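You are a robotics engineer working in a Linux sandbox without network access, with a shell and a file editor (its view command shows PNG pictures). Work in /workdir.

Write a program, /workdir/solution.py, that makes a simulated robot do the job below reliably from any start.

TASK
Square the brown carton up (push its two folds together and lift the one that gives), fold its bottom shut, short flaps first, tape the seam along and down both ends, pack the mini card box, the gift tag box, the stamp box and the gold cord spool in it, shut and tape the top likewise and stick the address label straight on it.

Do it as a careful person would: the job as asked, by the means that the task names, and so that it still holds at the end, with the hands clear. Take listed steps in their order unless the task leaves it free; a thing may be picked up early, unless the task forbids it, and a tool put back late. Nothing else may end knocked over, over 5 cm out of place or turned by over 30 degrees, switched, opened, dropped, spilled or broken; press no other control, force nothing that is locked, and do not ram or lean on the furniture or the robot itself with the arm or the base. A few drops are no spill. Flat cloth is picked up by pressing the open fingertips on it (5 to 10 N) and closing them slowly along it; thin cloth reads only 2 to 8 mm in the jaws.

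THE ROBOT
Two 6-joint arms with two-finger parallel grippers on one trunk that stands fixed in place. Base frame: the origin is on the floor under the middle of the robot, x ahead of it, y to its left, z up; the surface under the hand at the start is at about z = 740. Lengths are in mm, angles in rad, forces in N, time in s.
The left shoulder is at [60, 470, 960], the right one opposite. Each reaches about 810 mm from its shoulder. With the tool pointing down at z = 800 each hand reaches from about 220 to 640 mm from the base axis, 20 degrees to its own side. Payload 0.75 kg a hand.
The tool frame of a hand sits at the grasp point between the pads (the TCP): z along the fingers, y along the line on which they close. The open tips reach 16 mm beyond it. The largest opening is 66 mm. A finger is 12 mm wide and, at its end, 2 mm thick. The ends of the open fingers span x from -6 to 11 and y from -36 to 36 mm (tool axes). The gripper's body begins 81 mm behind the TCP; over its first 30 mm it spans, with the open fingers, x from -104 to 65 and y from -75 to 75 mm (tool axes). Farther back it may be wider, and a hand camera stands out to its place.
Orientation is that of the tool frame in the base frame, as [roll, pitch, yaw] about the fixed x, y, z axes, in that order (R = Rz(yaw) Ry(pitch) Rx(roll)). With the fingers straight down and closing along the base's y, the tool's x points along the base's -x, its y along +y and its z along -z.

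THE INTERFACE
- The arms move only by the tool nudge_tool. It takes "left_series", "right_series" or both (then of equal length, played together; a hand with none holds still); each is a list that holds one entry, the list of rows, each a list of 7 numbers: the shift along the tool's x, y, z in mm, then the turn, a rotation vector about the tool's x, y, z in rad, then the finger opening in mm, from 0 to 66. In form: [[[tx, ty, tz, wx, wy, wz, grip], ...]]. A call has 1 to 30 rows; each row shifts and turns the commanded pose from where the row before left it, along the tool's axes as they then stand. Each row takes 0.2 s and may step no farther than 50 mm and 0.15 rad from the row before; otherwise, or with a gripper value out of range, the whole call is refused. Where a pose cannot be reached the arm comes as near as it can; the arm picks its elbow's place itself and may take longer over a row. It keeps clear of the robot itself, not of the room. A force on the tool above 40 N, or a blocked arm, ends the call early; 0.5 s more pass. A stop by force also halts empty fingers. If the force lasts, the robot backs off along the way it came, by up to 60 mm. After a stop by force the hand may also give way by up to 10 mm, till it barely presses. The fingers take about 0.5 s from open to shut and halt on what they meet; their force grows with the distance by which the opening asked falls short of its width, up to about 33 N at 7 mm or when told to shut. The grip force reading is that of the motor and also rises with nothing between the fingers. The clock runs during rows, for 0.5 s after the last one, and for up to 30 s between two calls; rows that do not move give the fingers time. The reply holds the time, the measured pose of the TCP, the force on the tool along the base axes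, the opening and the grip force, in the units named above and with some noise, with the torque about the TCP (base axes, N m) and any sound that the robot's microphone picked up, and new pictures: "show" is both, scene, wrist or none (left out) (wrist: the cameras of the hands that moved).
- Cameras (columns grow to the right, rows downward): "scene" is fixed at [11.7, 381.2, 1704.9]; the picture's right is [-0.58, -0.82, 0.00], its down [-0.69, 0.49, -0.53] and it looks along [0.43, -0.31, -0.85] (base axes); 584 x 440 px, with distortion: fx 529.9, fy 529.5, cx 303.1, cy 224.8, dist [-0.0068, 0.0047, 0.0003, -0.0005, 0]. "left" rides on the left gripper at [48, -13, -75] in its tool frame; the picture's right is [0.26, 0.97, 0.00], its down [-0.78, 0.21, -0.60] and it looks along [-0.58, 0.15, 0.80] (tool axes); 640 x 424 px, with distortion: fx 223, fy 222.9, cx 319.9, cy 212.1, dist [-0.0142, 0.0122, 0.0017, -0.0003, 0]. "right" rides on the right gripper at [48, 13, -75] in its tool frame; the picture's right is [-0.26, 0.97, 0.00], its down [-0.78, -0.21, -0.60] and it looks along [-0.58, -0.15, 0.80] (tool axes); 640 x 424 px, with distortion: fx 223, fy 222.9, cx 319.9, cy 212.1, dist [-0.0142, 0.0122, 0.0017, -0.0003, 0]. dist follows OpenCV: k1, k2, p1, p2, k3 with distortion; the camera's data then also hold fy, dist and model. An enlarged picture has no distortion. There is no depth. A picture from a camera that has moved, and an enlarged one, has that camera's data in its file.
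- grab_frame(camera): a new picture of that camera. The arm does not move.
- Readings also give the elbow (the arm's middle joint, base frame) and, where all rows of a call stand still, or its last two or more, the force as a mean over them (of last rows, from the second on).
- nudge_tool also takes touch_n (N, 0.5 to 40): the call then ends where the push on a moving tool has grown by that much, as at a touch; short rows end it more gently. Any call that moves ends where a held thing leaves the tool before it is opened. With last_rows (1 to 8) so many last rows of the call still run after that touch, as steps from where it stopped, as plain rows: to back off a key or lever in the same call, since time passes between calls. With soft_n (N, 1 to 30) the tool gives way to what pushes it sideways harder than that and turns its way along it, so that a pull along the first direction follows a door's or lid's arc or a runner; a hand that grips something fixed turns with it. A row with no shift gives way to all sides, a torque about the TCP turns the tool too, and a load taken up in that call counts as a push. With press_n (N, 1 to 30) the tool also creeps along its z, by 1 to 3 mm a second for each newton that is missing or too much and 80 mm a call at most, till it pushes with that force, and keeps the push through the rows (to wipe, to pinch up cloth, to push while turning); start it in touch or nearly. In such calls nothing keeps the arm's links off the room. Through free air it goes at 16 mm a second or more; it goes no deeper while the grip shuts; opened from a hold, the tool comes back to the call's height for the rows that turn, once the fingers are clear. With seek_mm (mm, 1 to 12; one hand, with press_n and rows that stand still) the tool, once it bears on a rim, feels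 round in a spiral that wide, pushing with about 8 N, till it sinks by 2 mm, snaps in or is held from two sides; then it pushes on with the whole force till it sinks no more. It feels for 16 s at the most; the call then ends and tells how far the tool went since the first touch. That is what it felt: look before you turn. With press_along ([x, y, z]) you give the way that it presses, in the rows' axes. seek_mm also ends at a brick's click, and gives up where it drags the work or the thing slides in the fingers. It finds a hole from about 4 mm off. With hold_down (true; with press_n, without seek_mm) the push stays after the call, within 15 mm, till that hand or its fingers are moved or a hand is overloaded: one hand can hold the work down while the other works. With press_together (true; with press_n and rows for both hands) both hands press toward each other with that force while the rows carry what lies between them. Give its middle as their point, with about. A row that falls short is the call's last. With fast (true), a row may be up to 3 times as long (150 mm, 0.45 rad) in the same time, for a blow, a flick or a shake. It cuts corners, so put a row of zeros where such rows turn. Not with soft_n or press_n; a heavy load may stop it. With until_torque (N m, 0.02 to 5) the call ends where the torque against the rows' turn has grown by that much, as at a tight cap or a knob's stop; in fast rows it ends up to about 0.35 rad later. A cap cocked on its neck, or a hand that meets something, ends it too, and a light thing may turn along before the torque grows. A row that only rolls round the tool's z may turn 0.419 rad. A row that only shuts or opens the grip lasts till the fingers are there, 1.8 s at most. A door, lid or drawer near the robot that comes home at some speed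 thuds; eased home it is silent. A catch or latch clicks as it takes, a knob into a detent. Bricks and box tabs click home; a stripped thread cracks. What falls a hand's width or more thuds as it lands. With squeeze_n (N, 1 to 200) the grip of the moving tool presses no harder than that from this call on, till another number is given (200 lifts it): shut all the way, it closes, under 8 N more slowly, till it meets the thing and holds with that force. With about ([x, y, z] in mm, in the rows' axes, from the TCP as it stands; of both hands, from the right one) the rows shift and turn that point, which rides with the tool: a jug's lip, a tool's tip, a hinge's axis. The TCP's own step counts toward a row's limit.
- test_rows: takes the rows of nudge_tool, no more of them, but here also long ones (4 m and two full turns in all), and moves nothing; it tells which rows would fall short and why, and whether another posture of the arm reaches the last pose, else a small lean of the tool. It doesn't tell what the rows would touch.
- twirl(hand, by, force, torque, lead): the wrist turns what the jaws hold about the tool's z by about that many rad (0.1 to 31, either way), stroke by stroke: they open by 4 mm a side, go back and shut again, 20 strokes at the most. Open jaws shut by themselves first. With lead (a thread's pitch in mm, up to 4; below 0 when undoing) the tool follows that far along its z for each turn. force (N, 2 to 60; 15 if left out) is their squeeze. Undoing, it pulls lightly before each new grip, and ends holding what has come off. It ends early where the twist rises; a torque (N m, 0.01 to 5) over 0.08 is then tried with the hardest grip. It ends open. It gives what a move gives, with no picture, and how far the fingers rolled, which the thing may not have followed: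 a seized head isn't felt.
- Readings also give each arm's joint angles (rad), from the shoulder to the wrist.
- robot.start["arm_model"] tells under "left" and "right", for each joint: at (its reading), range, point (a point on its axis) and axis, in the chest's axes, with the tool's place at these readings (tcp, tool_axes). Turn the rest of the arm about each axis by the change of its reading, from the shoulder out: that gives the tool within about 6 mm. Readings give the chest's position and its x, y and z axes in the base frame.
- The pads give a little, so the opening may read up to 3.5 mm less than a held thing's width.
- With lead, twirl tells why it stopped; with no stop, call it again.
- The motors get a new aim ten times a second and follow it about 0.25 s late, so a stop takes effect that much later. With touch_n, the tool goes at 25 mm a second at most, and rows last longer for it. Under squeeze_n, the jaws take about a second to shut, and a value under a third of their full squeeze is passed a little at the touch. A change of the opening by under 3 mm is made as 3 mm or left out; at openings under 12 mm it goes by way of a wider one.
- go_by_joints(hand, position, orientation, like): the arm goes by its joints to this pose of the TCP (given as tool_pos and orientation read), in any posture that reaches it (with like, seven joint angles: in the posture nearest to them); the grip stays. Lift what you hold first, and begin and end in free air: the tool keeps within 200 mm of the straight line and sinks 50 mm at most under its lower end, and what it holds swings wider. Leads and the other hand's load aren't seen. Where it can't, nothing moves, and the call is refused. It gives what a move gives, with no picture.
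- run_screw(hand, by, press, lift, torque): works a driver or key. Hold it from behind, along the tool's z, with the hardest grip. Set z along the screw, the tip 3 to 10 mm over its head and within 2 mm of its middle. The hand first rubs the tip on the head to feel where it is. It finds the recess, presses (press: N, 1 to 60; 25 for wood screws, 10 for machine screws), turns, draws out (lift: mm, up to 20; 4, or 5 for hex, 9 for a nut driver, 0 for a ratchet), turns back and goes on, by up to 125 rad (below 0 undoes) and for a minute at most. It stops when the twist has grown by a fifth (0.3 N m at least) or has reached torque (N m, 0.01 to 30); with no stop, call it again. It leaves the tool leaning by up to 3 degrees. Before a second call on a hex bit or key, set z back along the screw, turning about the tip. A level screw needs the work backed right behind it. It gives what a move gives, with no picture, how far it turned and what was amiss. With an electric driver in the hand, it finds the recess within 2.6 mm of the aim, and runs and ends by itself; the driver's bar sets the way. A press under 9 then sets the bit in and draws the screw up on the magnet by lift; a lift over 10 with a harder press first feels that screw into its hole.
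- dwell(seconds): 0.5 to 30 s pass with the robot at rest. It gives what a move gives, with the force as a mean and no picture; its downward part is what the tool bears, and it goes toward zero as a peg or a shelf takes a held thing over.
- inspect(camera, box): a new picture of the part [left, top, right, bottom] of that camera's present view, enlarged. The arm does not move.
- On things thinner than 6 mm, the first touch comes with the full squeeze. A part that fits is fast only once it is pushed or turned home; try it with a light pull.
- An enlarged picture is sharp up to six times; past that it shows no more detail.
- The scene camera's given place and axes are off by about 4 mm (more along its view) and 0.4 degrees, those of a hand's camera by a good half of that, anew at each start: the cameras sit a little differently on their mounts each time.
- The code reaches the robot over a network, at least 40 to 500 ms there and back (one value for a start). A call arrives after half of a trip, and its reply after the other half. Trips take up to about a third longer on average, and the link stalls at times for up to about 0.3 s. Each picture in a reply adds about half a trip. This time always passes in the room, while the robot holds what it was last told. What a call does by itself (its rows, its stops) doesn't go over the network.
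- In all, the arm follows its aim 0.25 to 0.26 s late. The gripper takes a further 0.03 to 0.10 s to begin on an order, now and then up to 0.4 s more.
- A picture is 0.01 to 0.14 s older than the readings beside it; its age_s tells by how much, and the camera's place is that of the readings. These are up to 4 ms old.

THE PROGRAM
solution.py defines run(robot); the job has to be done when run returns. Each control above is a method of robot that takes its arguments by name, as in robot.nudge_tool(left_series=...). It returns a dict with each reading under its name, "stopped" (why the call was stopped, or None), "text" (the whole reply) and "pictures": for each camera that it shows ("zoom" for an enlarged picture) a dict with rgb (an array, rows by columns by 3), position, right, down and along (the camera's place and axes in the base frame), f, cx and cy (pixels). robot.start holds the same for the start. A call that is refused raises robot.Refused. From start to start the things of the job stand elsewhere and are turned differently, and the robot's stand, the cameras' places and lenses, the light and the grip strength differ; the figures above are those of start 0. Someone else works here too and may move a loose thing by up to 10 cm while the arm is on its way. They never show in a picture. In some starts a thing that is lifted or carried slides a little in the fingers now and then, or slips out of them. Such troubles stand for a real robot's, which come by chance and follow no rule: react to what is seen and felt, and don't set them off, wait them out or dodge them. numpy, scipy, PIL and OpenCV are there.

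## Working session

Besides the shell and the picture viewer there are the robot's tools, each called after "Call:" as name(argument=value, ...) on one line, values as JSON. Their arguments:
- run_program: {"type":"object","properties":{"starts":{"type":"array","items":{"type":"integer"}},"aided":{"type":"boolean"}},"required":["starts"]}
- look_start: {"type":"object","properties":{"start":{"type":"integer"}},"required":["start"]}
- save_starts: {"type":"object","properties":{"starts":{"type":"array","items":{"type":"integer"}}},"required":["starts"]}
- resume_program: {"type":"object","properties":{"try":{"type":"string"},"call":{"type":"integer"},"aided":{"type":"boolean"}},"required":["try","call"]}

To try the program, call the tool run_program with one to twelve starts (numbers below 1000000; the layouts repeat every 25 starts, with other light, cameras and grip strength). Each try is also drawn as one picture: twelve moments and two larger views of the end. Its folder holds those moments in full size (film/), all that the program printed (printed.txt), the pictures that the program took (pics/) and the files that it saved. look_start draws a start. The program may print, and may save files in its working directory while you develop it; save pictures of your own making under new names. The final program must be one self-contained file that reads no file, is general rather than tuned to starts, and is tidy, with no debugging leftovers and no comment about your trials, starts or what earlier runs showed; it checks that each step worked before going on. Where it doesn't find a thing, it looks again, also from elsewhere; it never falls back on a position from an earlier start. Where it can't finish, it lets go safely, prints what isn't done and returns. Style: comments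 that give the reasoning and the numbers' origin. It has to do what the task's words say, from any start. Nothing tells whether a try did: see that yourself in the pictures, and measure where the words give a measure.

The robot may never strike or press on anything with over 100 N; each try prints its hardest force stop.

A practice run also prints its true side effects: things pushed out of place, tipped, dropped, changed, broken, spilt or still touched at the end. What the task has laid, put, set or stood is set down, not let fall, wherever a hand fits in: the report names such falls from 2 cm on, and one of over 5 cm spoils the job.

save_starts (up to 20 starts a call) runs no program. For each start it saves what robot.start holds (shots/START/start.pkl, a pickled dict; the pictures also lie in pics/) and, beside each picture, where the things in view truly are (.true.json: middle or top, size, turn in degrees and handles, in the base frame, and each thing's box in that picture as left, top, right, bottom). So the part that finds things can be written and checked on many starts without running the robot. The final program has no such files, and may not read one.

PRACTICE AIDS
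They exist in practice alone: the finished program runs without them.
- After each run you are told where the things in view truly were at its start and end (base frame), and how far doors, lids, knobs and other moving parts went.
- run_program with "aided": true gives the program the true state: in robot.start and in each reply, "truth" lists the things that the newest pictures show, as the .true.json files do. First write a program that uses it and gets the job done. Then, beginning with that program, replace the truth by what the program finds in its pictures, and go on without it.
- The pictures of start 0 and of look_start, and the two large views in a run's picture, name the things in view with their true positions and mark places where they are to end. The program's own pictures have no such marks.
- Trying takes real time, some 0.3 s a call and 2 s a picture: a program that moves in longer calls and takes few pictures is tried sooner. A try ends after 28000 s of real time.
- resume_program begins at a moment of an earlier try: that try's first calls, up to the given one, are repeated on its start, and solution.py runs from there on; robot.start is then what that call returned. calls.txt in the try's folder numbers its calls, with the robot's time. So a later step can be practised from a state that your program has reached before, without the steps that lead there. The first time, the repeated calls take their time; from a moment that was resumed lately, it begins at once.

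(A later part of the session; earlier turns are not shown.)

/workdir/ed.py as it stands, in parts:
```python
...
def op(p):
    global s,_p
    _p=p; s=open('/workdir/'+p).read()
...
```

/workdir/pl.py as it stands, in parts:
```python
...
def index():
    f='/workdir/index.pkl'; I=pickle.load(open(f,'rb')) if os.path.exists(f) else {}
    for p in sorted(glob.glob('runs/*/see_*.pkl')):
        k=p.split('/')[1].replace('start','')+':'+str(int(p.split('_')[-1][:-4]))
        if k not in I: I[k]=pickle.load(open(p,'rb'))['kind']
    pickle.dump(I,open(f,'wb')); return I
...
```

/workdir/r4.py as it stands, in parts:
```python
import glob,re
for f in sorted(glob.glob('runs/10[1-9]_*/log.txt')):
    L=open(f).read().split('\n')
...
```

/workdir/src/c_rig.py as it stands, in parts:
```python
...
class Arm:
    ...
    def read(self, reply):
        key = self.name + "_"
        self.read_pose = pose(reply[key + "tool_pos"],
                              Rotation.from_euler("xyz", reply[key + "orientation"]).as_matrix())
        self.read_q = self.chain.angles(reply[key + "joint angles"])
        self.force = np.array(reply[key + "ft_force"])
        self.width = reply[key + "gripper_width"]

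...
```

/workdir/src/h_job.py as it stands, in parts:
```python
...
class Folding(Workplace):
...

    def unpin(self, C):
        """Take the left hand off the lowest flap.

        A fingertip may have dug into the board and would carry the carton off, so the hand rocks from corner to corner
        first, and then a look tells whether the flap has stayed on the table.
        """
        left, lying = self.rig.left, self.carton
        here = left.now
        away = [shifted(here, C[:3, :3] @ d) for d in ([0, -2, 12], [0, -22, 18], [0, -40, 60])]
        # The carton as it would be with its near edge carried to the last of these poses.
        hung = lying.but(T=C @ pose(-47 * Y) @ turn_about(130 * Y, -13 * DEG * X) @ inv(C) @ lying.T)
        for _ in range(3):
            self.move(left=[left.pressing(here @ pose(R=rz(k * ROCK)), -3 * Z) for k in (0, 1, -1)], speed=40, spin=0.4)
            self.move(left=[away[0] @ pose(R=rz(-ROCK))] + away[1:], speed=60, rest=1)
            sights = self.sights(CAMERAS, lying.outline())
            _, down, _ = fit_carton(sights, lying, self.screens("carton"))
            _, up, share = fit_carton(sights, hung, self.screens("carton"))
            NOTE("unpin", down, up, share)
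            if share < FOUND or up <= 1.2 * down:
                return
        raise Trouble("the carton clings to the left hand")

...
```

View /workdir/v/b.png

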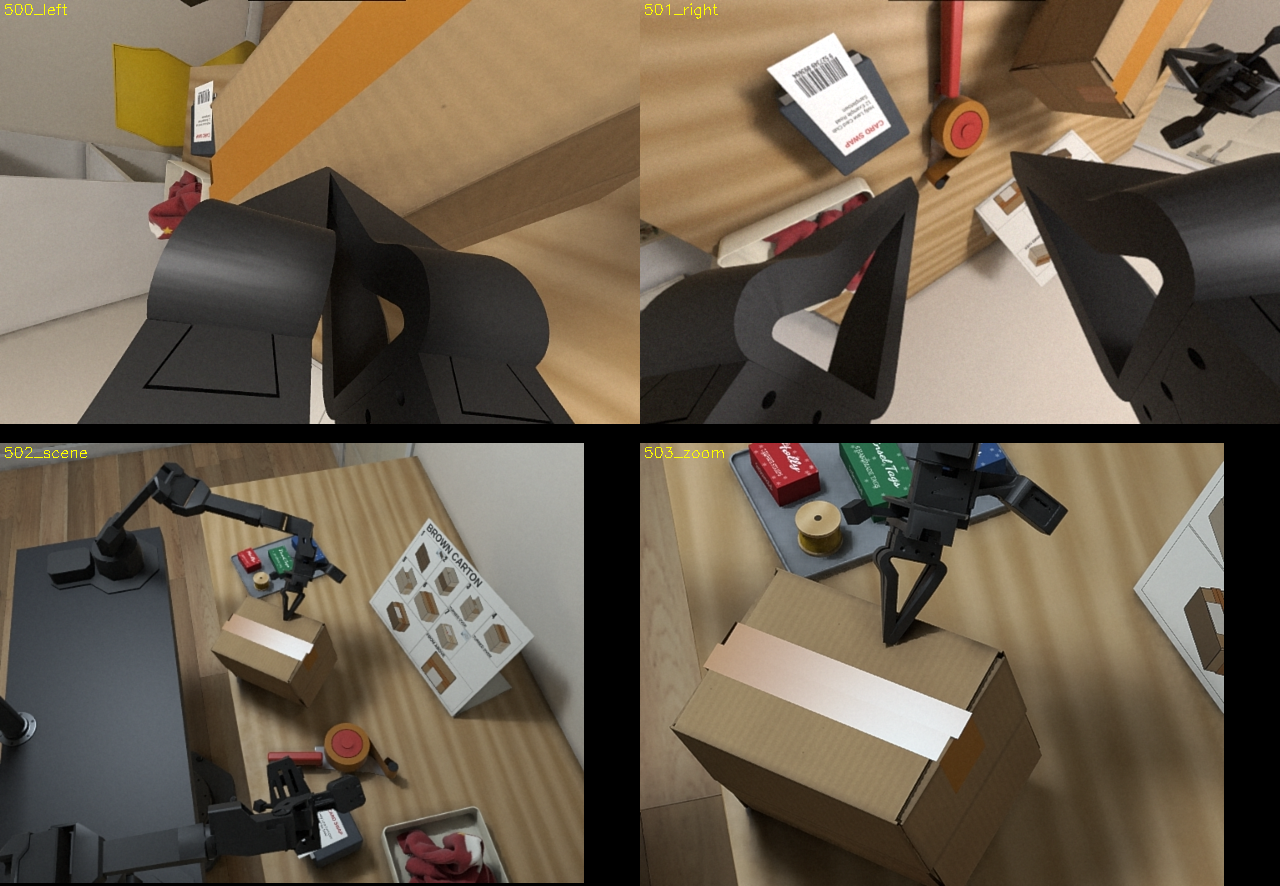

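```bash
cd /workdir; cat src/g_see.py
```

```text
# ---------------------------------------------------------------------------
# Seeing. The carton has nearly the table's colour, so things are measured by their edges: a model of boxes
# and cylinders is moved till its visible edges lie on edges in the pictures.
# ---------------------------------------------------------------------------
# Shares of a model's edges that lie on edges of the picture: a true match has about 0.75, chance gives 0.2.
SURE, FOUND, GONE = 0.62, 0.48, 0.33
TURNS = 12      # directions into which edges are sorted
# Bounds on log(red / green) and on log(blue / green). The cameras' colour casts shift these by less than 0.1.
COLOURS = {"blue": (-9, -0.1, 0.2, 9), "green": (-9, -0.35, -9, -0.15), "red": (0.6, 9, -0.4, 9),
           "amber": (0.26, 0.7, -9, -0.52), "brown": (0.08, 0.36, -0.6, -0.17), "grey": (-0.22, 0.14, -0.16, 0.2),
           "white": (-0.2, 0.2, -0.17, 0.2), "dark": (-0.25, 0.16, -0.16, 0.25)}


def stroke(angle, reach):
    """Filter that averages along a line."""
    v, u = np.mgrid[-reach:reach + 1, -reach:reach + 1]
    weight = np.maximum(0, 1 - np.abs(v * np.cos(angle) - u * np.sin(angle))) * (np.hypot(u, v) <= reach + 0.3)
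    return (weight / weight.sum()).astype(np.float32)


def find_edges(rgb):
    """For each direction across an edge, the pixels on such edges. Wood grain and shadows are soft and are left out."""
    tone = cv2.GaussianBlur(np.sqrt(rgb.astype(np.float32) + 60), (0, 0), 0.7)
    tone -= cv2.GaussianBlur(tone, (0, 0), 2.2)
    du, dv = (cv2.Sobel(tone, -1, *order, scale=1 / 8) for order in ((1, 0), (0, 1)))
    angles = np.arange(TURNS) * np.pi / TURNS
    slopes = []
    for a in angles:
        slope = cv2.filter2D(cv2.addWeighted(du, np.cos(a), dv, np.sin(a), 0), -1, stroke(a + np.pi / 2, 5))
        slopes.append(cv2.sqrt(cv2.transform(slope * slope, np.ones((1, 3)))))
    steepest = np.max(slopes, 0)
    floor = np.maximum(np.maximum(0.7 * steepest, 0.45 * cv2.dilate(steepest, np.ones((7, 7)))),
                       2.2 * np.median(steepest[::4, ::4]))
    return [(slope >= cv2.dilate(slope, (stroke(a, 2) > 0.08).astype(np.uint8))) & (slope > floor)
            for a, slope in zip(angles, slopes)]


def arm_cover(arm):
    """Rows of x, y, z and radius: the balls of an arm as it stands, and more along the bar of its upper arm."""
    (middles,), radii, _ = arm_balls(arm, arm.q, arm.width, laden=False)
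    bar = arm.chain.shoulder + np.outer(np.linspace(0, arm.chain.upper, 14), rz(arm.q[0]) @ ry(arm.q[1]) @ Z)
    return np.c_[np.r_[middles, bar], np.r_[radii, [24.0] * 14]]


class Sight:
    """A view made ready for fitting: how far each pixel is from an edge of each direction, and what the arms hide."""

    def __init__(self, view, arms):
        self.view = view
        self.apart = np.vstack([cv2.distanceTransform(np.uint8(~e), cv2.DIST_L2, cv2.DIST_MASK_PRECISE)
                                for e in find_edges(view.rgb)]) ** 2
        self.depth = np.full(view.rgb.shape[:2], 1e4, np.float32)
        balls = np.vstack([arm_cover(arm) for arm in arms])
        balls[:, :3] = at(inv(view.T), balls[:, :3])
        for x, y, z, radius in balls[np.argsort(-balls[:, 2])]:
            if z > radius + 10:
                spot = view.f * np.array([x, y]) / z + view.centre
                cv2.circle(self.depth, tuple(map(int, spot)), int(view.f * (1.15 * radius + 2) / z), z, -1)
        self.depth[:4] = self.depth[-4:] = self.depth[:, :4] = self.depth[:, -4:] = 0
        self.tone = np.log(cv2.GaussianBlur(view.rgb, (0, 0), 1.0).astype(np.float32) + 8)
        self.wood = np.median(np.r_[self.tone[self.coloured(self.tone, "brown"), 1], np.log(130)])

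    def coloured(self, tone, colour):
        red, blue = tone[..., 0] - tone[..., 1], tone[..., 2] - tone[..., 1]
        a, b, c, d = COLOURS[colour]
        like = (red > a) & (red < b) & (blue > c) & (blue < d)
        return like & ((tone[..., 1] > self.wood - 0.1) == (colour == "white")) if colour in ("white", "dark") else like

    def tones(self, P):
        return sample(self.tone, self.view.project(P))

    def shows(self, P):
        """Whether points are in the picture and not behind an arm."""
        return sample(self.depth, self.view.project(P)) > np.abs((P - self.view.eye) @ self.view.T[:3, 2])

    def normals(self, P, along):
        step = self.view.project(P + along) - self.view.project(P)
        angle = np.arctan2(step[:, 0], -step[:, 1])
        return np.c_[np.cos(angle), np.sin(angle)], np.round(angle / np.pi * TURNS) % TURNS

    def misses(self, P, normal, turn):
        """How far (mm) the points are from the nearest edge of their direction: across their own edge, and in all."""
        view = self.view
        uv = np.clip(view.project(P), 2, view.size - 3)
        uv[..., 1] += turn * view.size[1]
        before, behind = sample(self.apart, uv - normal), sample(self.apart, uv + normal)
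        scale = np.maximum((P - view.eye) @ view.T[:3, 2], 1) / view.f
        return (before - behind) / 4 * scale, np.sqrt(np.maximum((before + behind) / 2 - 1.5, 0)) * scale


def solid_edges(half, eye, step):
    """Points on the edges of a box, or on the rims and the outline of a cylinder, and their directions."""
    def spaced(reach):
        count = int(2 * reach / step + 0.5)
        return (np.arange(count) + 0.5) * 2 * reach / max(count, 1) - reach

    if len(half) == 3:
        rows = [(np.roll([s, a * half[k - 2], b * half[k - 1]], k), np.eye(3)[k])
                for k in range(3) for a in (-1, 1) for b in (-1, 1) for s in spaced(half[k])]
    else:
        radius, height = half
        grazing = np.arccos(min(1.0, radius / np.hypot(*eye[:2])))
        rows = [(radius * level(a) + z * Z, level(a + np.pi / 2))
                for a in spaced(np.pi * radius) / radius for z in (-height, height)]
        rows += [(radius * level(heading(eye) + a) + z * Z, Z) for a in (-grazing, grazing) for z in spaced(height)]
    return np.reshape(rows, (-1, 2, 3)).transpose(1, 0, 2)


def unhidden(P, eye, solids):
    """Whether the eye sees the points past the solids; these count as 0.4 mm smaller, lest they hide their edges."""
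    free = np.ones(len(P), bool)
    for T, half in solids:
        p, half = at(inv(T), P), np.maximum(half - 0.4, 0.02)
        d = at(inv(T), eye) - p + 1e-6
        flat = slice(0 if len(half) == 3 else -1, None)
        middle, reach = -p[:, flat] / d[:, flat], half[flat] / np.abs(d[:, flat])
        enter, leave = (middle - reach).max(1), (middle + reach).min(1)
        if len(half) == 2:
            square = (d[:, :2] ** 2).sum(1)
            middle = -(p[:, :2] * d[:, :2]).sum(1) / square
            reach = np.sqrt(np.maximum(middle ** 2 - ((p[:, :2] ** 2).sum(1) - half[0] ** 2) / square, 0))
            enter, leave = np.maximum(enter, middle - reach), np.minimum(leave, middle + reach)
        free &= np.maximum(enter, 0) >= np.minimum(leave, 1)
    return free


class Outline:
    """The edges of some solids that one sight shows past the solids in `screens`."""

    def __init__(self, sight, solids, screens, step):
        eye = sight.view.eye
        pieces = [solid_edges(half, at(inv(T), eye), step) for T, half in solids]
        self.sight, self.owner = sight, np.repeat(np.arange(len(solids)), [piece.shape[1] for piece in pieces])
        self.local, along = np.concatenate(pieces, 1)
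        P = self.points(solids)
        along = np.einsum("nij,nj->ni", np.array([T[:3, :3] for T, _ in solids])[self.owner], along)
        seen = unhidden(P, eye, screens) & ((P - eye) @ sight.view.T[:3, 2] > 20)
        # Where one board goes on from another, no edge shows.
        seen &= sum((np.abs(at(inv(T), P)) < half + 0.5).all(1) for T, half in screens if half[0] == BOARD / 2) < 2
        self.owner, self.local, self.P = self.owner[seen], self.local[seen], P[seen]
        self.normal, self.turn = sight.normals(self.P, along[seen])

    def points(self, solids):
        frames = np.array([T for T, _ in solids])[self.owner]
        return np.einsum("nij,nj->ni", frames[:, :3, :3], self.local) + frames[:, :3, 3]

    def across(self):
        """The directions in which the points have to move by 1 mm to cross their edges by 1 mm in the picture."""
        view = self.sight.view
        slant = ((view.project(self.P) - view.centre) * self.normal).sum(1) / view.f
        return np.c_[self.normal, -slant] @ view.T[:3, :3].T

    def hits(self, P=None, within=1.5):
        """For each point, whether it is in view, and how well (0 to 1) it lies on an edge."""
        P = self.P if P is None else P
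        shown = self.sight.shows(P)
        return shown, shown * np.exp(-0.5 * (self.sight.misses(P, self.normal, self.turn)[1] / within) ** 2)

    def score(self, P=None, within=1.5):
        """Points on edges, less what chance would give."""
        shown, hit = self.hits(P, within)
        return (hit - (0.17 + 0.04 * within) * shown).sum(-1)


def fit(sights, shape, spread, others, step=6.0, tries=400):
    """The numbers x, each about as large as its spread, for which the solids shape(x) best match the sights.

    Random tries are scored, and the best of them are drawn onto the nearest edges with ever less tolerance. With
    several sights, each may also be shifted by some 2 mm, which is what the calibration leaves. Returns x, the score,
    and the share of the visible edges that were found, which tends to 0.4 where few are in view.
    """
    count, dice = len(spread), np.random.default_rng(0)
    spread = np.r_[spread, np.full(3 * len(sights), 2.0 if len(sights) > 1 else 0.01)]
    x = np.zeros(len(spread))       # in units of the spread
    for tolerances in ((10, 7, 5, 3.5, 2.5, 2), (4, 2.5, 1.8, 1.5, 1.5)):
        solids = shape((x * spread)[:count])
        nudged = [shape((x * spread)[:count] + 0.01 * change) for change in np.diag(spread[:count])]
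        outlines, slopes = [Outline(sight, solids, solids + others, step) for sight in sights], []
        for k, outline in enumerate(outlines):
            slope = np.zeros((len(x),) + outline.P.shape)
            slope[:count] = [(outline.points(some) - outline.P) / 0.01 for some in nudged]
            slope[count + 3 * k:count + 3 * k + 3] = spread[-1] * np.eye(3)[:, None]
            slopes.append(slope)
        base = np.r_[x[:count], 0 * x[count:]]

        def varied(xs):
            return [(o, o.P + np.tensordot(xs - base, slope, 1)) for o, slope in zip(outlines, slopes)]

        def best(xs, number, within):
            return xs[np.argsort(0.5 * (xs ** 2).sum(1) - sum(o.score(P, within) for o, P in varied(xs)))[:number]]

        xs = x[None]
        if tries:
            tried = np.pad(dice.normal(size=(tries, count)), ((0, 0), (0, len(x) - count)))
            xs = np.vstack([x, best(tried, 15, 5.0)])
        J = np.vstack([np.einsum("kni,ni->nk", slope, outline.across()) for outline, slope in zip(outlines, slopes)])
        for tolerance in tolerances:
            misses = [(*o.sight.misses(P, o.normal, o.turn), o.sight.shows(P)) for o, P in varied(xs)]
            across, apart, shown = np.concatenate(misses, -1)
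            weighted = J.T * (shown / (1 + (apart / tolerance) ** 2) ** 2 / tolerance ** 2)[:, None]
            xs = xs + np.linalg.solve(weighted @ J + np.eye(len(x)),
                                      weighted @ across[..., None] - xs[..., None])[..., 0]
        x, tries = best(xs, 1, 1.5)[0], 0
    shown, hit = np.concatenate([o.hits(P) for o, P in varied(x)], 1)
    return (x * spread)[:count], sum(o.score(P) for o, P in varied(x)), (hit.sum() + 4) / (shown.sum() + 10)


def moved(T, x):
    """The frame shifted by x[:3] and turned by x[3:6] (degrees), along and about the base's axes."""
    return pose(T[:3, 3] + x[:3], rot(np.asarray(x[3:6]) * DEG) @ T[:3, :3])


def search(sights, thing, T, reach, step):
    """The two likeliest frames of a thing, of those that are T shifted along the table within the reach, and turned."""
    shifts = np.mgrid[-reach:reach + 1:5.0, -reach:reach + 1:5.0, :1].reshape(3, -1, 1).transpose(1, 2, 0)
    found = []
    for turn in thing.turns:
        F = moved(T, [0, 0, 0, 0, 0, turn])
        colours = np.max([[sight.coloured(sight.tones(at(F, P) + shifts), colour).mean(-1)
                           for colour, P in thing.patches.items()] for sight in sights], 0).mean(0)
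        near = colours > 0.7 * colours.max() - 1e-6     # colours are cheap to test, so they sift the places first
        outlines = [Outline(sight, placed(F, thing.solids), placed(F, thing.solids), step) for sight in sights]
        edges = sum(o.score(o.P + shifts[near], 4.0) for o in outlines) / (sum(len(o.P) for o in outlines) + 1)
        like = 0.5 * colours[near] + 2 * edges
        found.append((like.max(), shifted(F, shifts[near][like.argmax(), 0])))
    return [F for _, F in sorted(found, key=lambda pair: -pair[0])[:2]]


def colour_share(sights, T, patches, others):
    """The share of each patch that some sight shows in its colour, of what is in view; the mean of these, or a half if
    none is in view."""
    shares = []
    for colour, points in patches.items():
        P = at(T, points)
        shown = np.array([sight.shows(P) & unhidden(P, sight.view.eye, others) for sight in sights])
        right = shown & [sight.coloured(sight.tones(P), colour) for sight in sights]
        shares += [right.any(0).sum() / shown.any(0).sum()] if shown.any(0).mean() > 0.25 else []
    return np.mean(shares or 0.5)


def match(sights, thing, T, others, reach, step=6.0):
    """The best frame for a thing that lies level, at T or within the reach of it, and the shares of its edges and of
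    its colours that are seen there. Another place has to be clearly better than T."""
    fits = []
    for F in [T] + search(sights, thing, T, reach, step * step / 3.5):
        x, score, share = fit(sights, lambda x: placed(moved(F, x), thing.solids), [5, 5, 2, 0.3, 0.3, 4], others, step)
        colours = colour_share(sights, moved(F, x), thing.patches, others)
        fits.append((max(score, 0) * (0.2 + colours) * (1.15 if F is T else 1), moved(F, x), share, colours))
    return max(fits, key=lambda found: found[0])[1:]


def find(*where):
    """As match, but gives just the frame, or None. The fewer colours agree, the more edges have to."""
    F, share, colours = match(*where)
    return F if share > max(FOUND, 1.1 - colours) else None


def fit_carton(sights, guess, others):
    """The carton near the guess, its score and the share of its edges that were found."""
    def refined(carton, tries):
        def varied(x):
            return carton.but(T=moved(carton.T, x), skew=carton.skew + x[6] * DEG,
                              folds=dict(enumerate(carton.folds[0] + x[7:] * DEG)))

        # How far a step leaves the carton from where it was meant to be: shift, turn, skew and the four folds.
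        if carton.skew < 4 * DEG:
            spread = [8, 8, 1, 0.2, 0.2, 3] + [0.3] * 5
        else:
            spread = [8, 8, 3, 1, 1, 3, 4] + [0.3 if carton.taped[0] else 6] * 4
        x, score, share = fit(sights, lambda x: varied(x).solids(), spread, others, 12.0, tries)
        return varied(x), score, share

    carton, score, share = refined(refined(guess, 400)[0], 200)
    if share < GONE or carton.skew < 45 * DEG or carton.taped[0]:
        return carton, score, share
    # A flap may stand far from where it was expected, so each is tried at all its angles.
    angles = np.arange(-60, 140, 2.5) * DEG
    for wall in (1, 3, 0, 2):
        if wall == 0 and carton.folds[0, [1, 3]].min() > 35 * DEG:
            break       # the long flaps hide the short ones
        flaps = [carton.plate(i, end=end) for i in range(4) for end in (0, 1) if (i, end) != (wall, 0)]
        screens = others + flaps + carton.walls()
        votes = np.zeros(len(angles))
        for sight in sights:
            outline = Outline(sight, [carton.plate(wall, a) for a in angles], screens, 24.0)
            shown, hit = outline.hits(within=2.5)
            votes += np.bincount(outline.owner, hit - 0.3 * shown, len(angles))
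        if votes.max() > 4 + votes[np.abs(angles - carton.folds[0, wall]) < 4 * DEG].max(initial=0):
            other = refined(carton.but(folds={wall: angles[votes.argmax()]}), 0)
            if other[1] > score + 12:
                carton, score, share = other
    if guess.folds[0].min() > 85 * DEG:
        # A strip that broke off early may hold the flaps shut, and its edges would pass for theirs.
        shut, *merits = refined(carton.but(folds=dict(enumerate(guess.folds[0])), taped=True), 200)
        NOTE("strip", score, merits[0])
        if merits[0] > score:
            return shut.but(taped=False), *merits
    return carton, score, share


def carton_tracks(sights, carton):
    """Tracks for the calibration: the middles of the carton's boards, as each single sight shows them."""
    def shape(x):
        return carton.but(T=moved(carton.T, x)).boxes()

    tracks = []
    for k, sight in enumerate(sights):
        x, _, share = fit([sight], shape, [8, 8, 5, 1, 1, 2], [])
        P = np.array([T[:3, 3] for T, _ in shape(x)])
        tracks += [(n, k, *sight.view.project(P[n]), 0.7, carton.boxes()[n][0][2, 3])
                   for n in np.flatnonzero(sight.shows(P)) if share > FOUND]
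    return np.reshape(tracks, (-1, 6))


def search_carton(sights, guesses, others, reach):
    """As fit_carton, for a carton that is shaped like one of the guesses but may stand well off its place. The open
    tube looks alike from both ends, so a later guess has to be clearly better than an earlier one."""
    best = None, 0, 0
    for guess in guesses:
        for F in search(sights, guess.thing(), pose(guess.T[:3, 3]), reach, 40.0):
            found = fit_carton(sights, guess.carried(F), others)
            if found[1] > 1.1 * best[1]:
                best = found
    return best


def tape_gaps(sights, carton, others):
    """At how many of 21 places, along the seam of end 0 and down both walls, the tape is seen to be missing.

    Its redness, log(red / green) + log(red / blue), exceeds that of the board beside it by 0.6 or more on top, and
    still by 0.2 on a wall that is seen against the light. Bare board varies by 0.05.
    """
    top, end = WALL_HALF[1] + BOARD + 1, LONG / 2 + BOARD + 1
    places = np.array([(x, 0, top) for x in np.linspace(-104, 104, 15)]
                      + [(x, 0, top - down) for x in (-end, end) for down in (14, 22, 30)])
    on_top = places[:, 2:] == top
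    normals = np.where(on_top, Z, np.sign(places) * X)
    across = np.where(on_top, [-11, 11, -42, 42], [-4, 4, -42, 42])     # two spots on the tape, two beside it
    P = at(carton.T, (places[:, None] + across[..., None] * Y).reshape(-1, 3))
    seen, taped = np.zeros((2, len(places)), bool)
    for sight in sights:
        toward = at(inv(carton.T), sight.view.eye) - places
        facing = (toward * normals).sum(1) > 0.25 * np.linalg.norm(toward, axis=1)
        shown = facing & (sight.shows(P) & unhidden(P, sight.view.eye, others)).reshape(-1, 4).all(1)
        redness = (sight.tones(P) @ [2, -1, -1]).reshape(-1, 4)
        excess = redness[:, :2].min(1) - redness[:, 2:].mean(1)
        NOTE("  tape", sight.view.name, *np.where(shown, np.round(10 * excess).astype(int).astype(str), "-"))
        seen |= shown
        taped |= shown & (excess > np.where(on_top[:, 0], 0.3, 0.1))
    NOTE("tape", "".join("-.T"[int(a) + int(b)] for a, b in zip(seen, taped)))
    NOTE("tails", tail_lengths(sights, carton))
    return (seen & ~taped).sum()
```

```bash
cd /workdir; cat pl.py | head -60; cat fake.py; cat dr.py; cat dall.py; cat src/b_kin.py
```

```text
exec(open('/workdir/off.py').read())
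import time
cv2.setNumThreads(1)
def rec(a):
    p=a.split(':'); return load(glob.glob('runs/%s/see_%03d.pkl'%(p[0].replace('_','_start'),int(p[1])))[0])
def index():
    f='/workdir/index.pkl'; I=pickle.load(open(f,'rb')) if os.path.exists(f) else {}
    for p in sorted(glob.glob('runs/*/see_*.pkl')):
        k=p.split('/')[1].replace('start','')+':'+str(int(p.split('_')[-1][:-4]))
        if k not in I: I[k]=pickle.load(open(p,'rb'))['kind']
    pickle.dump(I,open(f,'wb')); return I
def sights(d): return [Sight(v,d['job'].rig.arms.values()) for v in d['views']]
def others(d,without=()): return [b for n,bs in d['job'].things.items() if n not in ('table','stand','tray')+tuple(without) for b in bs]
def draw(S,solids,oth=(),truth=None,step=5):
    ims=[]
    for s in S:
        im=s.view.rgb.copy(); im[s.depth<9e3]//=2; im[s.depth<9e3,2]+=60
        for so,c in ((truth,(0,255,0)),(solids,(255,0,255))):
            if so: o=Outline(s,so,so+list(oth),step); dots(im,s.view.project(o.P[s.shows(o.P)]),c,0.9)
        ims.append(im)
    return ims
def pmap(f,ks):
    import multiprocessing as mp
    with mp.Pool(2) as p: return p.map(f,ks,1)
# a stand-in robot without physics: arms go exactly where told, perception is ideal. For checking plans offline.
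exec(open('/workdir/pl.py').read())
class FakeRig(Rig):
    def call(self, control, **kw): return {'stopped': None, 'text': ''}
    def jump(self, h, q): a = self.arms[h]; a.aim_q = q; a.read_q = q - a.offset; return True
    def play(self, joints, **o):
        n = len(next(iter(joints.values()))); self.rows = getattr(self, 'rows', 0) + n + 4 * int(np.ceil(n / 30)); self.heard += 'rip'
        for h, qs in joints.items():
            a = self.arms[h]
            for q in qs:
                if a.chain.room(q) < 0.02: print('  !! limit', h, np.round(q / DEG), [f.name for f in traceback.extract_stack()][-6:-2]); break
            for p, q in zip([a.aim_q] + list(qs), qs):
                if np.abs(p - q).max() > 0.5: print('  !! jump', h, np.round(p / DEG), np.round(q / DEG), [f.name for f in traceback.extract_stack()][-6:-2]); break
            a.aim_q = qs[-1]; a.read_q = qs[-1] - a.offset; a.width = max(a.grip, 20)
        return True
NOISE = [0, np.random.default_rng(0)]
def _fit_carton(sights, c, screens):
    k, r = NOISE
    if k: c = c.but(T=pose(c.T[:3, 3] + k * np.r_[r.normal(0, 6, 2), 0], rz(k * r.normal(0, 2) * DEG) @ c.T[:3, :3]), skew=c.skew + k * r.normal(0, 2) * DEG * (c.skew > 1 and not any(c.taped)))
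    return c, 0, 1.0
fit_carton = _fit_carton
def search_carton(sights, guesses, *a): return guesses[0], 0, 1.0
def find(sights, thing, T, *a): return T
def match(sights, thing, T, *a): return T, 1.0, 0
def fit(sights, f, sig, *a): return np.zeros(len(sig)), 0, 1.0
def tape_gaps(*a): return 0
Job.sights = lambda *a: []
def fake(job): job.rig.__class__ = FakeRig; return job
def ckjob(a):
    p = a.split(':'); return fake(load('runs/%s/ck_%03d.pkl' % (p[0].replace('_', '_start'), int(p[1])))['job'])
def fakejob(n):
    start = pickle.load(open('/workdir/shots/%d/start.pkl' % n, 'rb'))
    class R: pass
    r = R(); r.start = start; job = fake(Job(r)); T = {}
    for f in glob.glob('/workdir/shots/%d/pics/000_*.true.json' % n):
        for t in json.load(open(f))['things']: T[t['name']] = t
    if 'brown carton' not in T or 'goods tray' not in T: return None
    c = T['brown carton']
    T.setdefault('red tape gun', dict(centre=[c['centre'][0] + 15, c['centre'][1] - 365, 0], yaw=0))
    T.setdefault('address label', dict(centre=[400, c['centre'][1] - 560, 815], yaw=-90))
    tr = true_frame('tray', T)
    for k, n in enumerate(GOODS): T.setdefault(n, dict(centre=at(tr, [[0, 88, 0], [0, 0, 0], [-40, -88, 0], [50, -88, 0]][k]), yaw=T['goods tray']['yaw']))
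    for n in ['tray', 'tape gun', 'label feeder'] + list(GOODS):
        job.places[n] = true_frame(n, T); job.things[n] = placed(job.places[n], THINGS[n].bulk)
    job.carton = job.last_seen = lying_carton(pose([*c['centre'][:2], TABLE], rz(c['yaw'] * DEG)), FLAT)
    job.things['leaflet'] = [box(pose([max(770, c['centre'][0] + 340), 0, 873], axes([-0.9, 0, 0.42], y=Z)), [-300, -150, -5], [300, 150, 5])]
    corner = [job.corners("label feeder")[:, 0].max() + 15, job.corners("tape gun")[:, 1].min() - 15, TABLE]
    job.things["rest"] = [box(pose(corner), [0, 0, 0], [400, -400, 110])]
    return job
# dr.py run:ck [steps] : dry run from a checkpoint
exec(open('/workdir/fake.py').read())
job = ckjob(sys.argv[1]) if ':' in sys.argv[1] else fakejob(int(sys.argv[1]))
for k in range(int(sys.argv[2]) if len(sys.argv) > 2 else 1):
    s = job.next_step(); print('==', s[0].__name__, s[1:], cstr(job.carton))
    try: s[0](*s[1:])
    except Trouble as t: print('Trouble', t); break
# dall.py noise seed [layouts]: dry run of whole job on layouts; prints troubles, limits and high costs
exec(open('/workdir/fake.py').read())
import io, contextlib
def one(n):
    NOISE[:] = float(sys.argv[1]), np.random.default_rng(int(sys.argv[2]) + 100 * n)
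    job = fakejob(n); o = '%d:' % n
    if job is None: return o + ' -'
    for k in range(40):
        s = job.next_step(); f = io.StringIO(); t0 = time.process_time()
        try:
            with contextlib.redirect_stdout(f): s[0](*s[1:])
        except Trouble as t:
            if s[0].__name__ == 'pack' and o.count('retry') < 4: o += ' retry'; continue
            return o + ' TROUBLE %s %s %s' % (s[0].__name__, t, cstr(job.carton))
        L = f.getvalue().split('\n'); c = [(float(m[2]), m[1]) for l in L if (m := re.match(r' +((?:pick|pack|label|square|slide|plan \[.*,).*?) (\d+\.\d\d) ', l))]
        if c and max(c)[0] > 4 and s[0].__name__ != 'flare': o += ' %s(%s %.1f)' % (s[0].__name__, max(c)[1][:22], max(c)[0])
        if time.process_time() - t0 > 12: o += ' %s(%.0fs)' % (s[0].__name__, time.process_time() - t0)
        for l in L:
            if '!!' in l: o += '\n   ' + squeeze(l)
        if job.done: return o + ' ok %d steps %d rows' % (k + 1, job.rig.rows)
    return o + ' LOOP ' + s[0].__name__
for r in pmap(one, [int(a) for a in sys.argv[3:]] or range(25)): print(r)

class Chain:
    """One arm: waist, shoulder, elbow and a wrist whose three axes meet in a point.

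    Its angles are those of the readings without the unused third one; waist, forearm roll and
    tool roll are signed so that the same formulas serve both arms.
    """

    def __init__(self, model, chest):
        used = [0, 1, 3, 4, 5, 6]
        point = np.array(model["point"])[used] + chest
        self.side = 1 if point[0][1] > 0 else -1
        self.sign = np.array([-self.side, 1, 1, -self.side, 1, -self.side])
        self.limit = np.sort(np.array(model["range"])[used] * self.sign[:, None], axis=1)
        self.shoulder = point[1]
        upper = point[2] - point[1]
        self.upper = np.linalg.norm(upper)
        self.fore = np.linalg.norm(point[4] - point[2])
        self.hand = np.linalg.norm(np.array(model["tcp"]) + chest - point[4])
        q = self.angles(model["at"])
        self.crook = np.arctan2(upper @ level(q[0]), upper[2]) - q[1]

    def angles(self, reading):
        return np.array(reading)[[0, 1, 3, 4, 5, 6]] * self.sign

    def reading(self, q):
        return np.insert(q * self.sign, 2, 0.0).tolist()

    def links(self, q):
        """Elbow, wrist, the six joint axes and the tool's pose."""
        R0 = rz(q[0])
        elbow = self.shoulder + self.upper * (R0 @ ry(q[1] + self.crook)[:, 2])
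        R2 = R0 @ ry(q[1] + q[2])
        wrist = elbow + self.fore * R2[:, 2]
        R4 = R2 @ rz(q[3]) @ ry(q[4])
        R = R4 @ rz(q[5])
        joint_axes = np.array([Z, R0[:, 1], R0[:, 1], R2[:, 2], R4[:, 1], R[:, 2]])
        return elbow, wrist, joint_axes, pose(wrist + self.hand * R[:, 2], R)

    def forward(self, q):
        return self.links(q)[3]

    def jacobian(self, q):
        elbow, wrist, a, T = self.links(q)
        arms = T[:3, 3] - np.array([self.shoulder, self.shoulder, elbow, wrist, wrist, wrist])
        return np.vstack([np.cross(a, arms).T, a.T])

    def inverse(self, T, near=None, flip=None):
        """Angles for a tool pose (elbow up); a pose out of reach gives the stretched arm.

        Of the two wrist postures it takes the one nearer to `near`, or the one named by `flip`.
        """
        w = T[:3, 3] - self.hand * T[:3, 2] - self.shoulder
        waist = np.arctan2(w[1], w[0])
        d = np.linalg.norm(w)
        bend = np.arccos(np.clip((d * d - self.upper ** 2 - self.fore ** 2) / (2 * self.upper * self.fore), -1, 1))
        lean = np.arctan2(np.hypot(w[0], w[1]), w[2]) - np.arctan2(
            self.fore * np.sin(bend), self.upper + self.fore * np.cos(bend))
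        M = (rz(waist) @ ry(lean + bend)).T @ T[:3, :3]
        found = []
        for s in ((1, -1) if flip is None else (-1,) if flip else (1,)):
            q = np.array([waist, lean - self.crook, bend + self.crook, np.arctan2(s * M[1, 2], s * M[0, 2]),
                          s * np.arccos(np.clip(M[2, 2], -1, 1)), np.arctan2(s * M[2, 1], -s * M[2, 0])])
            if near is not None:
                q[[3, 5]] = near[[3, 5]] + wrap(q[[3, 5]] - near[[3, 5]])
            found.append(q)
        return found[0] if near is None else min(found, key=lambda q: np.abs(q - near).sum())

    def weight(self, q, load=None):
        """Torque of gravity about each joint (N m); load is (kg, point in the tool frame)."""
        elbow, wrist, a, T = self.links(q)
        s = self.shoulder
        # Masses (kg) of an arm of this build, each with the last joint that carries it.
        parts = [(0.8, s + 0.7 * (elbow - s), 1), (0.8, elbow + 0.35 * (wrist - elbow), 2),
                 (0.3, elbow + 0.85 * (wrist - elbow), 3), (0.4, wrist + 45 * T[:3, 2], 4),
                 (0.7, wrist + 115 * T[:3, 2] - 10 * T[:3, 0], 5)]
        if load is not None:
            parts.append((load[0], at(T, load[1]), 5))
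        pivots = np.array([s, s, elbow, wrist, wrist, wrist])
        torque = np.zeros(6)
        for mass, centre, last in parts:
            d = centre - pivots[:last + 1]
            torque[:last + 1] += 9.81e-3 * mass * (d[:, 0] * a[:last + 1, 1] - d[:, 1] * a[:last + 1, 0])
        return torque

    def room(self, q):
        """How far (rad) the angles are from the nearest joint stop or from the stretched arm."""
        return min((q - self.limit[:, 0]).min(), (self.limit[:, 1] - q).min(), q[2] - self.crook - 0.05)
```

```bash
cd /workdir; sed -n 56,66p runs/114_start274/log.txt | cut -c1-220; echo ...; sed -n 139,178p runs/114_start274/log.txt | cut -c1-200; grep -h -A1 "lay (-110" runs/1{04,09,14}_*/log.txt >/dev/null; for f in runs/1{03,04,09,14}_*/log.txt; do awk '/lay \(-110/{p=1; printf "%s ", FILENAME} p&&/roller \[/{printf "%s ", $0} p&&/lay \(-125/{printf "%s%s%s%s ", $3,$4,$5,$6} p&&/heard/{sub(/.*heard: /,""); printf "<%s> ", $0} p&&/pick|Trouble/{p=0; print ""}' $f; done | sed 's/runs\///; s/\/log.txt//; s/axis \[[^]]*\] w2.//; s/roller \[[0-9]*\]//' | cut -c1-170
```

```text
carton [129] K[399 -1 872] hd -90 up[0 0 57] skew 85 F0[2,-1,0,-14] err 15 TRUE K[393 2 871] hd -89 up[0 0 57] skew 84 F0[2,-1,0,0] F1[0,?,0,?]
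   plan [3, 1] 1.53 (left,(0,0,-1)) (right,(z[ 0.39  0.47 -0.79] y[-0.24  0.88  0.4 ],0,0))
   plan [3, 1] 1.59 (right,(0,-10,1)) (left,(z[ 0.31 -0.49 -0.81] y[0.94 0.05 0.33],0,0))
   unmoved carton 0.74 [-1.  0. -0.] 0.25
   [call 138] stopped in row 17 (left hand): the held thing left the tool; the commanded pose is now the measured one
A move ended early: stopped in row 17 (left hand): the held thing left the tool; the commanded pose is now the measured one.
Trouble: a move did not run through.
   ['flare', 'bend', 'move', 'ran']
   seek 0.79
carton [146] K[372 0 871] hd -90 up[0 2 57] skew 85 F0[0,-20,1,6] err 8
   pick look left 0.10 (112,46,0)
...
   grasp tape gun [ 1. -3. -3.] [2. 0. 3.]
   grasp tape gun [ 2.  3. -2.] [1. 1. 3.]
   held gun 0.85 [ 1.5 -1.6 -0.1 -0.9  3.4 -0.3]
 roller [305] [147 12 34] axis [0 -57 -5] w22 err [6 -1 -3 6 -1 -2]
   held gun 0.83 [-0.6  0.2 -0.2  0.3 -0.2 -0.1]
 roller [309] [144 4 -12] axis [0 -57 -1] w22 err [4 -1 -2 6 0 -3]
   lay (125.30,-42) [105.   1. -35.]
   [call 313] heard: rip
   lay (125.30,-42) [ 84.   0. -17.]
   [call 314] heard: rip
   lay (125.30,-5) [80.  0. 17.]
   held gun 0.77 [ 7.8 -0.  -0.6  0.2  1.3  0.9]
 roller [318] [109 7 17] axis [1 -57 -2] w22 err [5 0 -3 6 0 -3]
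   lay (96,11.80) [98. -2. 11.]
   [call 323] heard: rip
   lay (88,11.80) [100.  -1.   9.]
   [call 324] heard: rip, rip
   lay (20,11.80) [29. -1.  9.]
   held gun 0.88 [ 0.3 -0.2 -1.1  0.3  0.1 -1.5]
 roller [329] [16 0 20] axis [-1 -57 0] w22 err [6 1 -4 6 2 -4]
   pick hold the carton left 0.23 z[-0.26 -0.56 -0.79] y[-0.12  0.83 -0.54]
   lay (26,11.80) [28.  2. 10.]
   [call 335] heard: rip, rip
   lay (-40,11.80) [-35.  -2.  10.]
   [call 336] heard: rip, rip
   lay (-110,11.80) [-109.   -1.    7.]
   held gun 0.83 [-0.6  0.9  0.9  0.1 -0.8  1.2]
 roller [340] [-141 -3 0] axis [-1 -57 -1] w22 err [8 2 -1 8 4 -1]
   lay (-125.30,-25) [-110.    0.  -14.]
   [call 345] heard: snap, rip
   lay (-125.30,-25) [-94.   1.   7.]
   lay (-125.30,-43) [-94.   1.  -1.]
Trouble: the tape did not run off in one piece.
   ['seal', 'tape', 'lay']
   strip 191.74 243.76
   strip 191.83 243.74
   strip 190.92 243.75
   strip 191.69 243.75
   seek 0.79
carton [352] K[401 3 870] hd -35 up[0 0 57] skew 88 F0[90,90,90,90] err 6
103_start215   [-140 -2 1]  err [0 1 -1 -1 2 -2] [-112.-0.-9.] <rip> [-95.-1.14.] <rip> [-94.1.3.] <snap> 
103_start215   [-141 1 1]  err [0 0 -2 -1 -1 -1] [-115.-1.-15.] <rip> [-100.-1.8.] <rip> [-99.1.-2.] <snap, rip> <snap> 
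103_start216   [-142 -4 -3]  err [1 -3 -1 1 -2 1] <rip> [-118.-0.-12.] [-102.-0.10.] [-102.0.-1.] <rip> <snap> 
103_start216   [-145 -1 0]  err [0 -2 0 0 -2 2] <rip> [-118.-1.-13.] [-104.0.10.] [-102.0.-2.] <rip> <snap> 
103_start217   [-146 -4 -1]  err [0 -3 -1 0 -1 0] <rip> [-121.-1.-16.] [-103.-1.7.] [-103.1.-2.] <rip, rip> <rip, snap> 
103_start217   [-144 -4 -2]  err [2 -4 -2 1 -3 -1] [-121.-1.-16.] <rip> [-108.-1.6.] [-107.1.-1.] <rip> <snap> 
103_start218   [-143 -1 -4]  err [6 0 -2 5 0 -2] <rip> [-120.-1.-15.] [-105.-2.10.] [-105.-0.-2.] <rip> <snap> 
103_start218   [-143 1 -2]  err [6 1 -3 6 2 -2] <rip> [-121.-2.-14.] [-106.-3.9.] [-105.-2.-3.] <rip> <snap> 
103_start219   [-144 -2 -3]  err [-2 -6 1 -1 -6 2] <rip> [-116.-2.-15.] [-103.-2.8.] [-103.-0.1.] <rip> <snap> 
103_start219   [-146 0 -2]  err [-3 -6 1 -3 -4 3] <rip> [-119.-1.-14.] [-104.-1.12.] [-105.1.-0.] <rip> <rip> <snap> 
103_start222   [-141 0 -2]  err [0 0 -1 0 1 -2] [-120.-0.-13.] <rip> [-103.-1.8.] [-103.1.-1.] <snap> 
103_start222   [-144 1 -2]  err [1 0 -3 1 -1 -3] <rip> [-118.-1.-16.] [-105.-2.5.] [-104.-0.-4.] <rip, rip> <rip, snap> 
103_start223   [-139 -6 0]  err [2 -5 0 1 -2 0] [-119.-2.-18.] <rip> [-104.-1.5.] [-101.1.-2.] <rip> <snap> 
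103_start223   [-141 -3 -2]  err [2 -4 -1 1 -2 -1] <rip> [-120.-2.-16.] [-105.-2.7.] <rip> [-105.-1.-3.] <snap> 
103_start225   [-146 -4 -3]  err [-3 0 -2 -3 1 0] [-115.-1.-13.] <rip> [-98.-0.8.] <rip> [-97.0.-3.] <snap> 
103_start225   [-142 -3 -1]  err [-3 -1 -2 -2 0 0] [-116.-1.-13.] <rip> [-101.-1.8.] <rip> [-102.1.-2.] <snap> 
104_start226   [-143 -1 -1]  err [4 -2 -1 3 -1 -1] <rip> [-118.-1.-14.] [-104.-1.11.] [-103.0.-1.] <rip> <snap> 
104_start226   [-142 -3 2]  err [4 -1 -1 3 1 0] <rip> [-120.0.-16.] [-106.-1.8.] [-105.-0.-3.] <rip> <snap> 
104_start228   [-143 -2 -2]  err [-2 0 -3 -1 0 -3] [-117.-0.-15.] <rip> [-100.-1.11.] <rip> [-99.-0.-3.] <snap> 
104_start228   [-144 -1 -1]  err [-1 -1 -3 -1 -1 -2] [-116.-1.-13.] <rip> [-104.-0.12.] <rip> [-103.-1.-2.] <snap> 
104_start229   [-145 0 2]  err [4 2 3 3 2 5] [-116.-0.-6.] <rip> [-99.0.16.] [-99.2.6.] <rip> <snap> 
104_start229   [-143 -3 4]  err [2 3 3 2 3 3] <rip> [-115.-1.-15.] [-100.-0.10.] <rip> [-99.0.-0.] <snap, rip> <snap> 
104_start231   [-141 -2 1]  err [4 -1 -1 4 0 -1] <rip> [-118.-0.-15.] [-100.0.7.] <rip> [-99.0.-2.] <snap> 
104_start231   [-142 -4 0]  err [5 -2 -2 5 -1 -2] [-117.-1.-17.] <rip> [-102.1.8.] <rip> [-101.2.-3.] <snap, rip> <snap> 
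104_start234   [-144 -2 3]  err [5 2 -1 4 3 -1] [-112.-0.-11.] <rip> [-96.0.14.] <rip> [-94.-1.-1.] <snap> 
104_start234   [-142 1 -4]  err [7 1 -1 6 2 0] [-111.-1.-14.] <snap, rip> [-96.-2.7.] [-95.1.-2.] 
104_start234   [-147 -2 -1]  err [6 1 -2 7 1 0] [-113.-2.-16.] <rip> [-97.-1.5.] <rip> [-96.1.-3.] <snap, rip> <snap> 
104_start235   [-141 0 -1]  err [6 2 5 5 1 6] <rip> [-118.-1.-11.] [-103.-2.12.] [-103.0.1.] <rip> <rip, snap, rip, snap> 
104_start235   [-146 -1 -3]  err [4 1 3 5 -1 5] <rip> [-119.-1.-12.] [-105.-0.11.] [-106.2.-2.] <rip> <snap> 
104_start238   [-142 -3 1]  err [0 4 1 0 4 2] [-114.0.-13.] <rip> [-98.-1.8.] <rip> [-96.1.-1.] <snap> 
104_start238   [-143 2 0]  err [1 0 -1 1 -3 -1] [-117.-2.-14.] <rip> [-98.1.13.] <rip> [-97.0.-2.] <snap, rip> <snap> 
104_start239   [-140 -5 -3]  err [6 0 2 5 0 3] [-117.-0.-16.] <rip> [-103.-1.8.] [-102.1.-2.] <rip> <rip, snap> 
104_start239   [-141 -5 -2]  err [5 -1 2 5 0 3] <rip> [-119.-1.-14.] [-106.-1.9.] [-107.-0.-2.] <rip> <snap> 
109_start250   [-144 -1 1]  err [0 0 -2 0 1 -2] <rip> [-113.0.-14.] [-99.-1.5.] <rip> [-98.1.-3.] <snap> 
109_start250   [-144 -2 -2]  err [-2 -1 -2 -2 0 -1] [-118.-2.-11.] <rip> [-103.-2.11.] <rip> [-102.1.-2.] <snap> 
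109_start251   [-144 -1 1]  err [3 0 -1 3 0 0] <rip> [-117.0.-14.] [-103.-1.7.] [-102.-1.-0.] <rip, snap> 
109_start251   [-141 1 -4]  err [4 1 -1 3 1 0] <rip> [-118.-1.-12.] [-104.-1.12.] [-104.0.-2.] <rip> <snap> 
109_start252   [-140 -2 -7]  err [-2 -4 -1 -2 -4 -1] <rip> [-117.-1.-12.] [-103.-1.13.] [-103.0.-1.] <rip> <snap> 
109_start252   [-142 -2 -3]  err [-2 -5 -1 -2 -5 -1] <rip> [-120.-0.-11.] <rip> [-106.-1.11.] [-106.2.-1.] <snap> 
109_start253   [-140 -3 -5]  err [-1 0 -5 -1 0 -5] [-117.-1.-13.] <rip> [-103.0.10.] [-102.1.-0.] <snap> 
109_start253   [-143 -1 -2]  err [-1 1 -4 -2 1 -5] <rip> [-119.-2.-13.] [-105.-2.12.] [-105.-0.-1.] <rip> <snap> 
109_start254   [-143 -6 3]  err [4 1 1 3 4 3] [-114.-1.-16.] <rip> [-99.0.7.] [-98.0.-0.] <rip> <snap> 
109_start254   [-142 -6 4]  err [2 2 1 3 3 3] <rip> [-117.-2.-16.] [-102.-2.9.] <rip> [-102.-1.-1.] <snap> 
109_start255   [-143 -2 -3]  err [11 4 -1 11 4 1] <rip> [-119.-0.-15.] [-104.-1.10.] [-103.1.-2.] <rip> <snap> 
109_start255   [-144 -4 -4]  err [12 3 -1 11 5 0] <rip> [-118.-1.-15.] [-105.-1.8.] [-105.0.-2.] <rip> <snap> 
109_start256   [-142 -3 0]  err [3 -1 -2 4 -1 -1] <rip> [-118.-1.-17.] [-106.0.5.] [-105.-0.-2.] <rip> <rip> <snap> 
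109_start256   [-144 -3 0]  err [3 0 -2 4 1 -1] <rip> [-119.-2.-15.] [-105.-3.6.] [-105.0.-2.] <rip> <snap> 
109_start257   [-144 -4 -2]  err [3 4 1 3 4 3] [-116.-2.-13.] <rip> [-101.-1.12.] <rip> [-100.-2.-0.] <snap> 
109_start257   [-145 -3 -2]  err [4 4 0 4 4 1] [-117.-3.-14.] <rip> [-101.-4.10.] <rip> [-101.-2.-2.] <snap, rip, snap, rip> <snap> 
109_start258   [-141 1 -3]  err [-2 -1 -1 -3 -2 -3] [-116.1.-12.] <rip> [-101.1.12.] [-100.0.-2.] <rip> <snap> 
109_start258   [-142 1 -2]  err [-2 -1 -2 -2 -2 -2] <rip> [-119.-1.-13.] [-103.-1.12.] <rip> [-104.1.-3.] <snap> 
109_start259   [-141 0 -6]  err [4 1 -1 4 2 -1] [-118.-0.-11.] <rip> [-101.-1.13.] <rip> [-99.0.-1.] <rip> <rip, snap> 
109_start259   [-144 -26 -1]  err [4 1 -1 4 2 -1] [-120.-2.-16.] [-105.-1.6.] [-103.-0.-4.] 
109_start259   [-145 -5 -1]  err [4 1 -1 4 2 -1] <rip> [-118.-1.-12.] [-105.-1.12.] [-102.0.-0.] <rip> <snap> 
109_start260   [-141 -2 -4]  err [7 2 4 7 1 5] <rip> [-120.-1.-15.] [-105.-2.9.] [-105.1.-4.] <rip> <snap> 
109_start260   [-141 -4 -1]  err [6 2 4 6 1 5] <rip> [-122.0.-15.] [-105.-1.9.] [-105.1.-1.] <rip> <snap> 
109_start261   [-140 -3 -2]  err [3 3 -1 2 4 0] <rip> [-118.0.-14.] [-103.-1.10.] <rip> [-103.1.-3.] <snap> 
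109_start261   [-142 -1 -1]  err [3 2 -1 2 3 0] <rip> [-119.-0.-14.] [-104.0.11.] [-103.2.-1.] <rip> <snap> 
114_start274   [-141 -3 0]  err [8 2 -1 8 4 -1] [-110.0.-14.] <snap, rip> [-94.1.7.] [-94.1.-1.] 
114_start274   [-142 -2 3]  err [8 3 -1 7 4 0] [-111.-0.-15.] <rip> [-96.-0.8.] [-93.1.-2.] <snap> 
114_start277   [-142 -2 -6]  err [-2 -4 -3 -2 -4 -1] <rip> [-119.-1.-17.] [-105.-0.8.] <rip> [-104.0.-2.] <snap> 
114_start277   [-143 1 -5]  err [-2 -3 -2 -2 -3 -1] <rip> [-121.-1.-14.] [-108.-1.10.] [-106.-0.-3.] <rip> <snap> 
114_start279   [-144 0 2]  err [3 3 2 4 2 3] [-113.0.-11.] <rip> [-96.0.11.] <rip> [-95.2.1.] <snap> 
114_start279   [-143 2 2]  err [4 3 2 3 2 3] [-114.-1.-16.] <rip> [-97.0.11.] <rip> [-96.2.-3.] <snap, rip> <snap> 
114_start287   [-144 0 -2]  err [6 5 -1 5 4 -1] <rip> [-119.-2.-15.] [-106.-2.7.] [-106.-1.-1.] <rip> <snap> 
114_start287   [-142 -1 -4]  err [6 5 -1 6 4 -1] <rip> [-120.-1.-13.] [-107.-1.8.] [-106.-0.-3.] <rip> <snap> 
114_start289   [-142 -3 0]  err [6 -1 3 6 -1 5] <rip> [-121.-1.-13.] [-106.0.9.] <rip> [-106.1.-2.] <snap> 
114_start295   [-145 -4 -4]  err [1 -3 -1 1 -2 -1] <rip> [-118.0.-14.] [-104.-0.7.] [-102.2.-3.] <rip> <snap> 
114_start295   [-145 -3 0]  err [1 -4 -1 1 -3 0] <rip> [-118.-0.-14.] [-103.-1.9.] [-103.1.-1.] <rip> <snap> 
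```

```bash
cd /workdir; cat > e1.py <<'E'
exec(open('/workdir/ed.py').read())
op('src/h_job.py')
a=S[0].index('    def unpin(self, C):') if False else None
E
cat ed.py; cat b.sh; cat src/main_std.txt; cat final.py | head -60
```

```text
# tiny editing helper: exec(open('ed.py').read()); op('src/x.py'); rep(a,b); swap(a,b,new); wr()
def op(p):
    global s,_p
    _p=p; s=open('/workdir/'+p).read()
def wr(): open('/workdir/'+_p,'w').write(s)
def rep(a,b,n=1):
    global s
    assert s.count(a)>=1,a
    s=s.replace(a,b) if n==0 else s.replace(a,b,n)
def swap(a,b,new):
    global s
    i=s.index(a); j=s.index(b,i) if b else len(s); s=s[:i]+new+s[j:]
python3 build.py a_geom.py b_kin.py c_rig.py d_cal.py e_plan.py f_things.py g_see.py h_job.py x_dev.py x_truth.py x_exp.py x_main.py
RESUME = []
STOP = None
def run(robot):
    instrument()
    job = restore_any(robot, RESUME) if RESUME else Job(Spy(robot))
    try: job.work()
    except Stop: pass
# final.py: the clean program, without the development hooks
import re
parts='a_geom b_kin c_rig d_cal e_plan f_things g_see h_job'.split()
s='\n\n\n'.join(open('/workdir/src/%s.py'%p).read().strip('\n') for p in parts)+'\n\n\ndef run(robot):\n    Job(robot).work()\n'
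s=''.join(l for l in s.splitlines(True) if not re.match(r'\s*(NOTE\(|WHY\(|if _ > 3: WHY)',l))
assert 'NOTE' not in s and 'WHY' not in s
compile(s,'solution.py','exec'); open('/workdir/solution.py','w').write(s); print(s.count('\n'),'lines; longest',max(map(len,s.split('\n'))), 'over 120:',sum(len(l)>120 for l in s.split('\n')))
```

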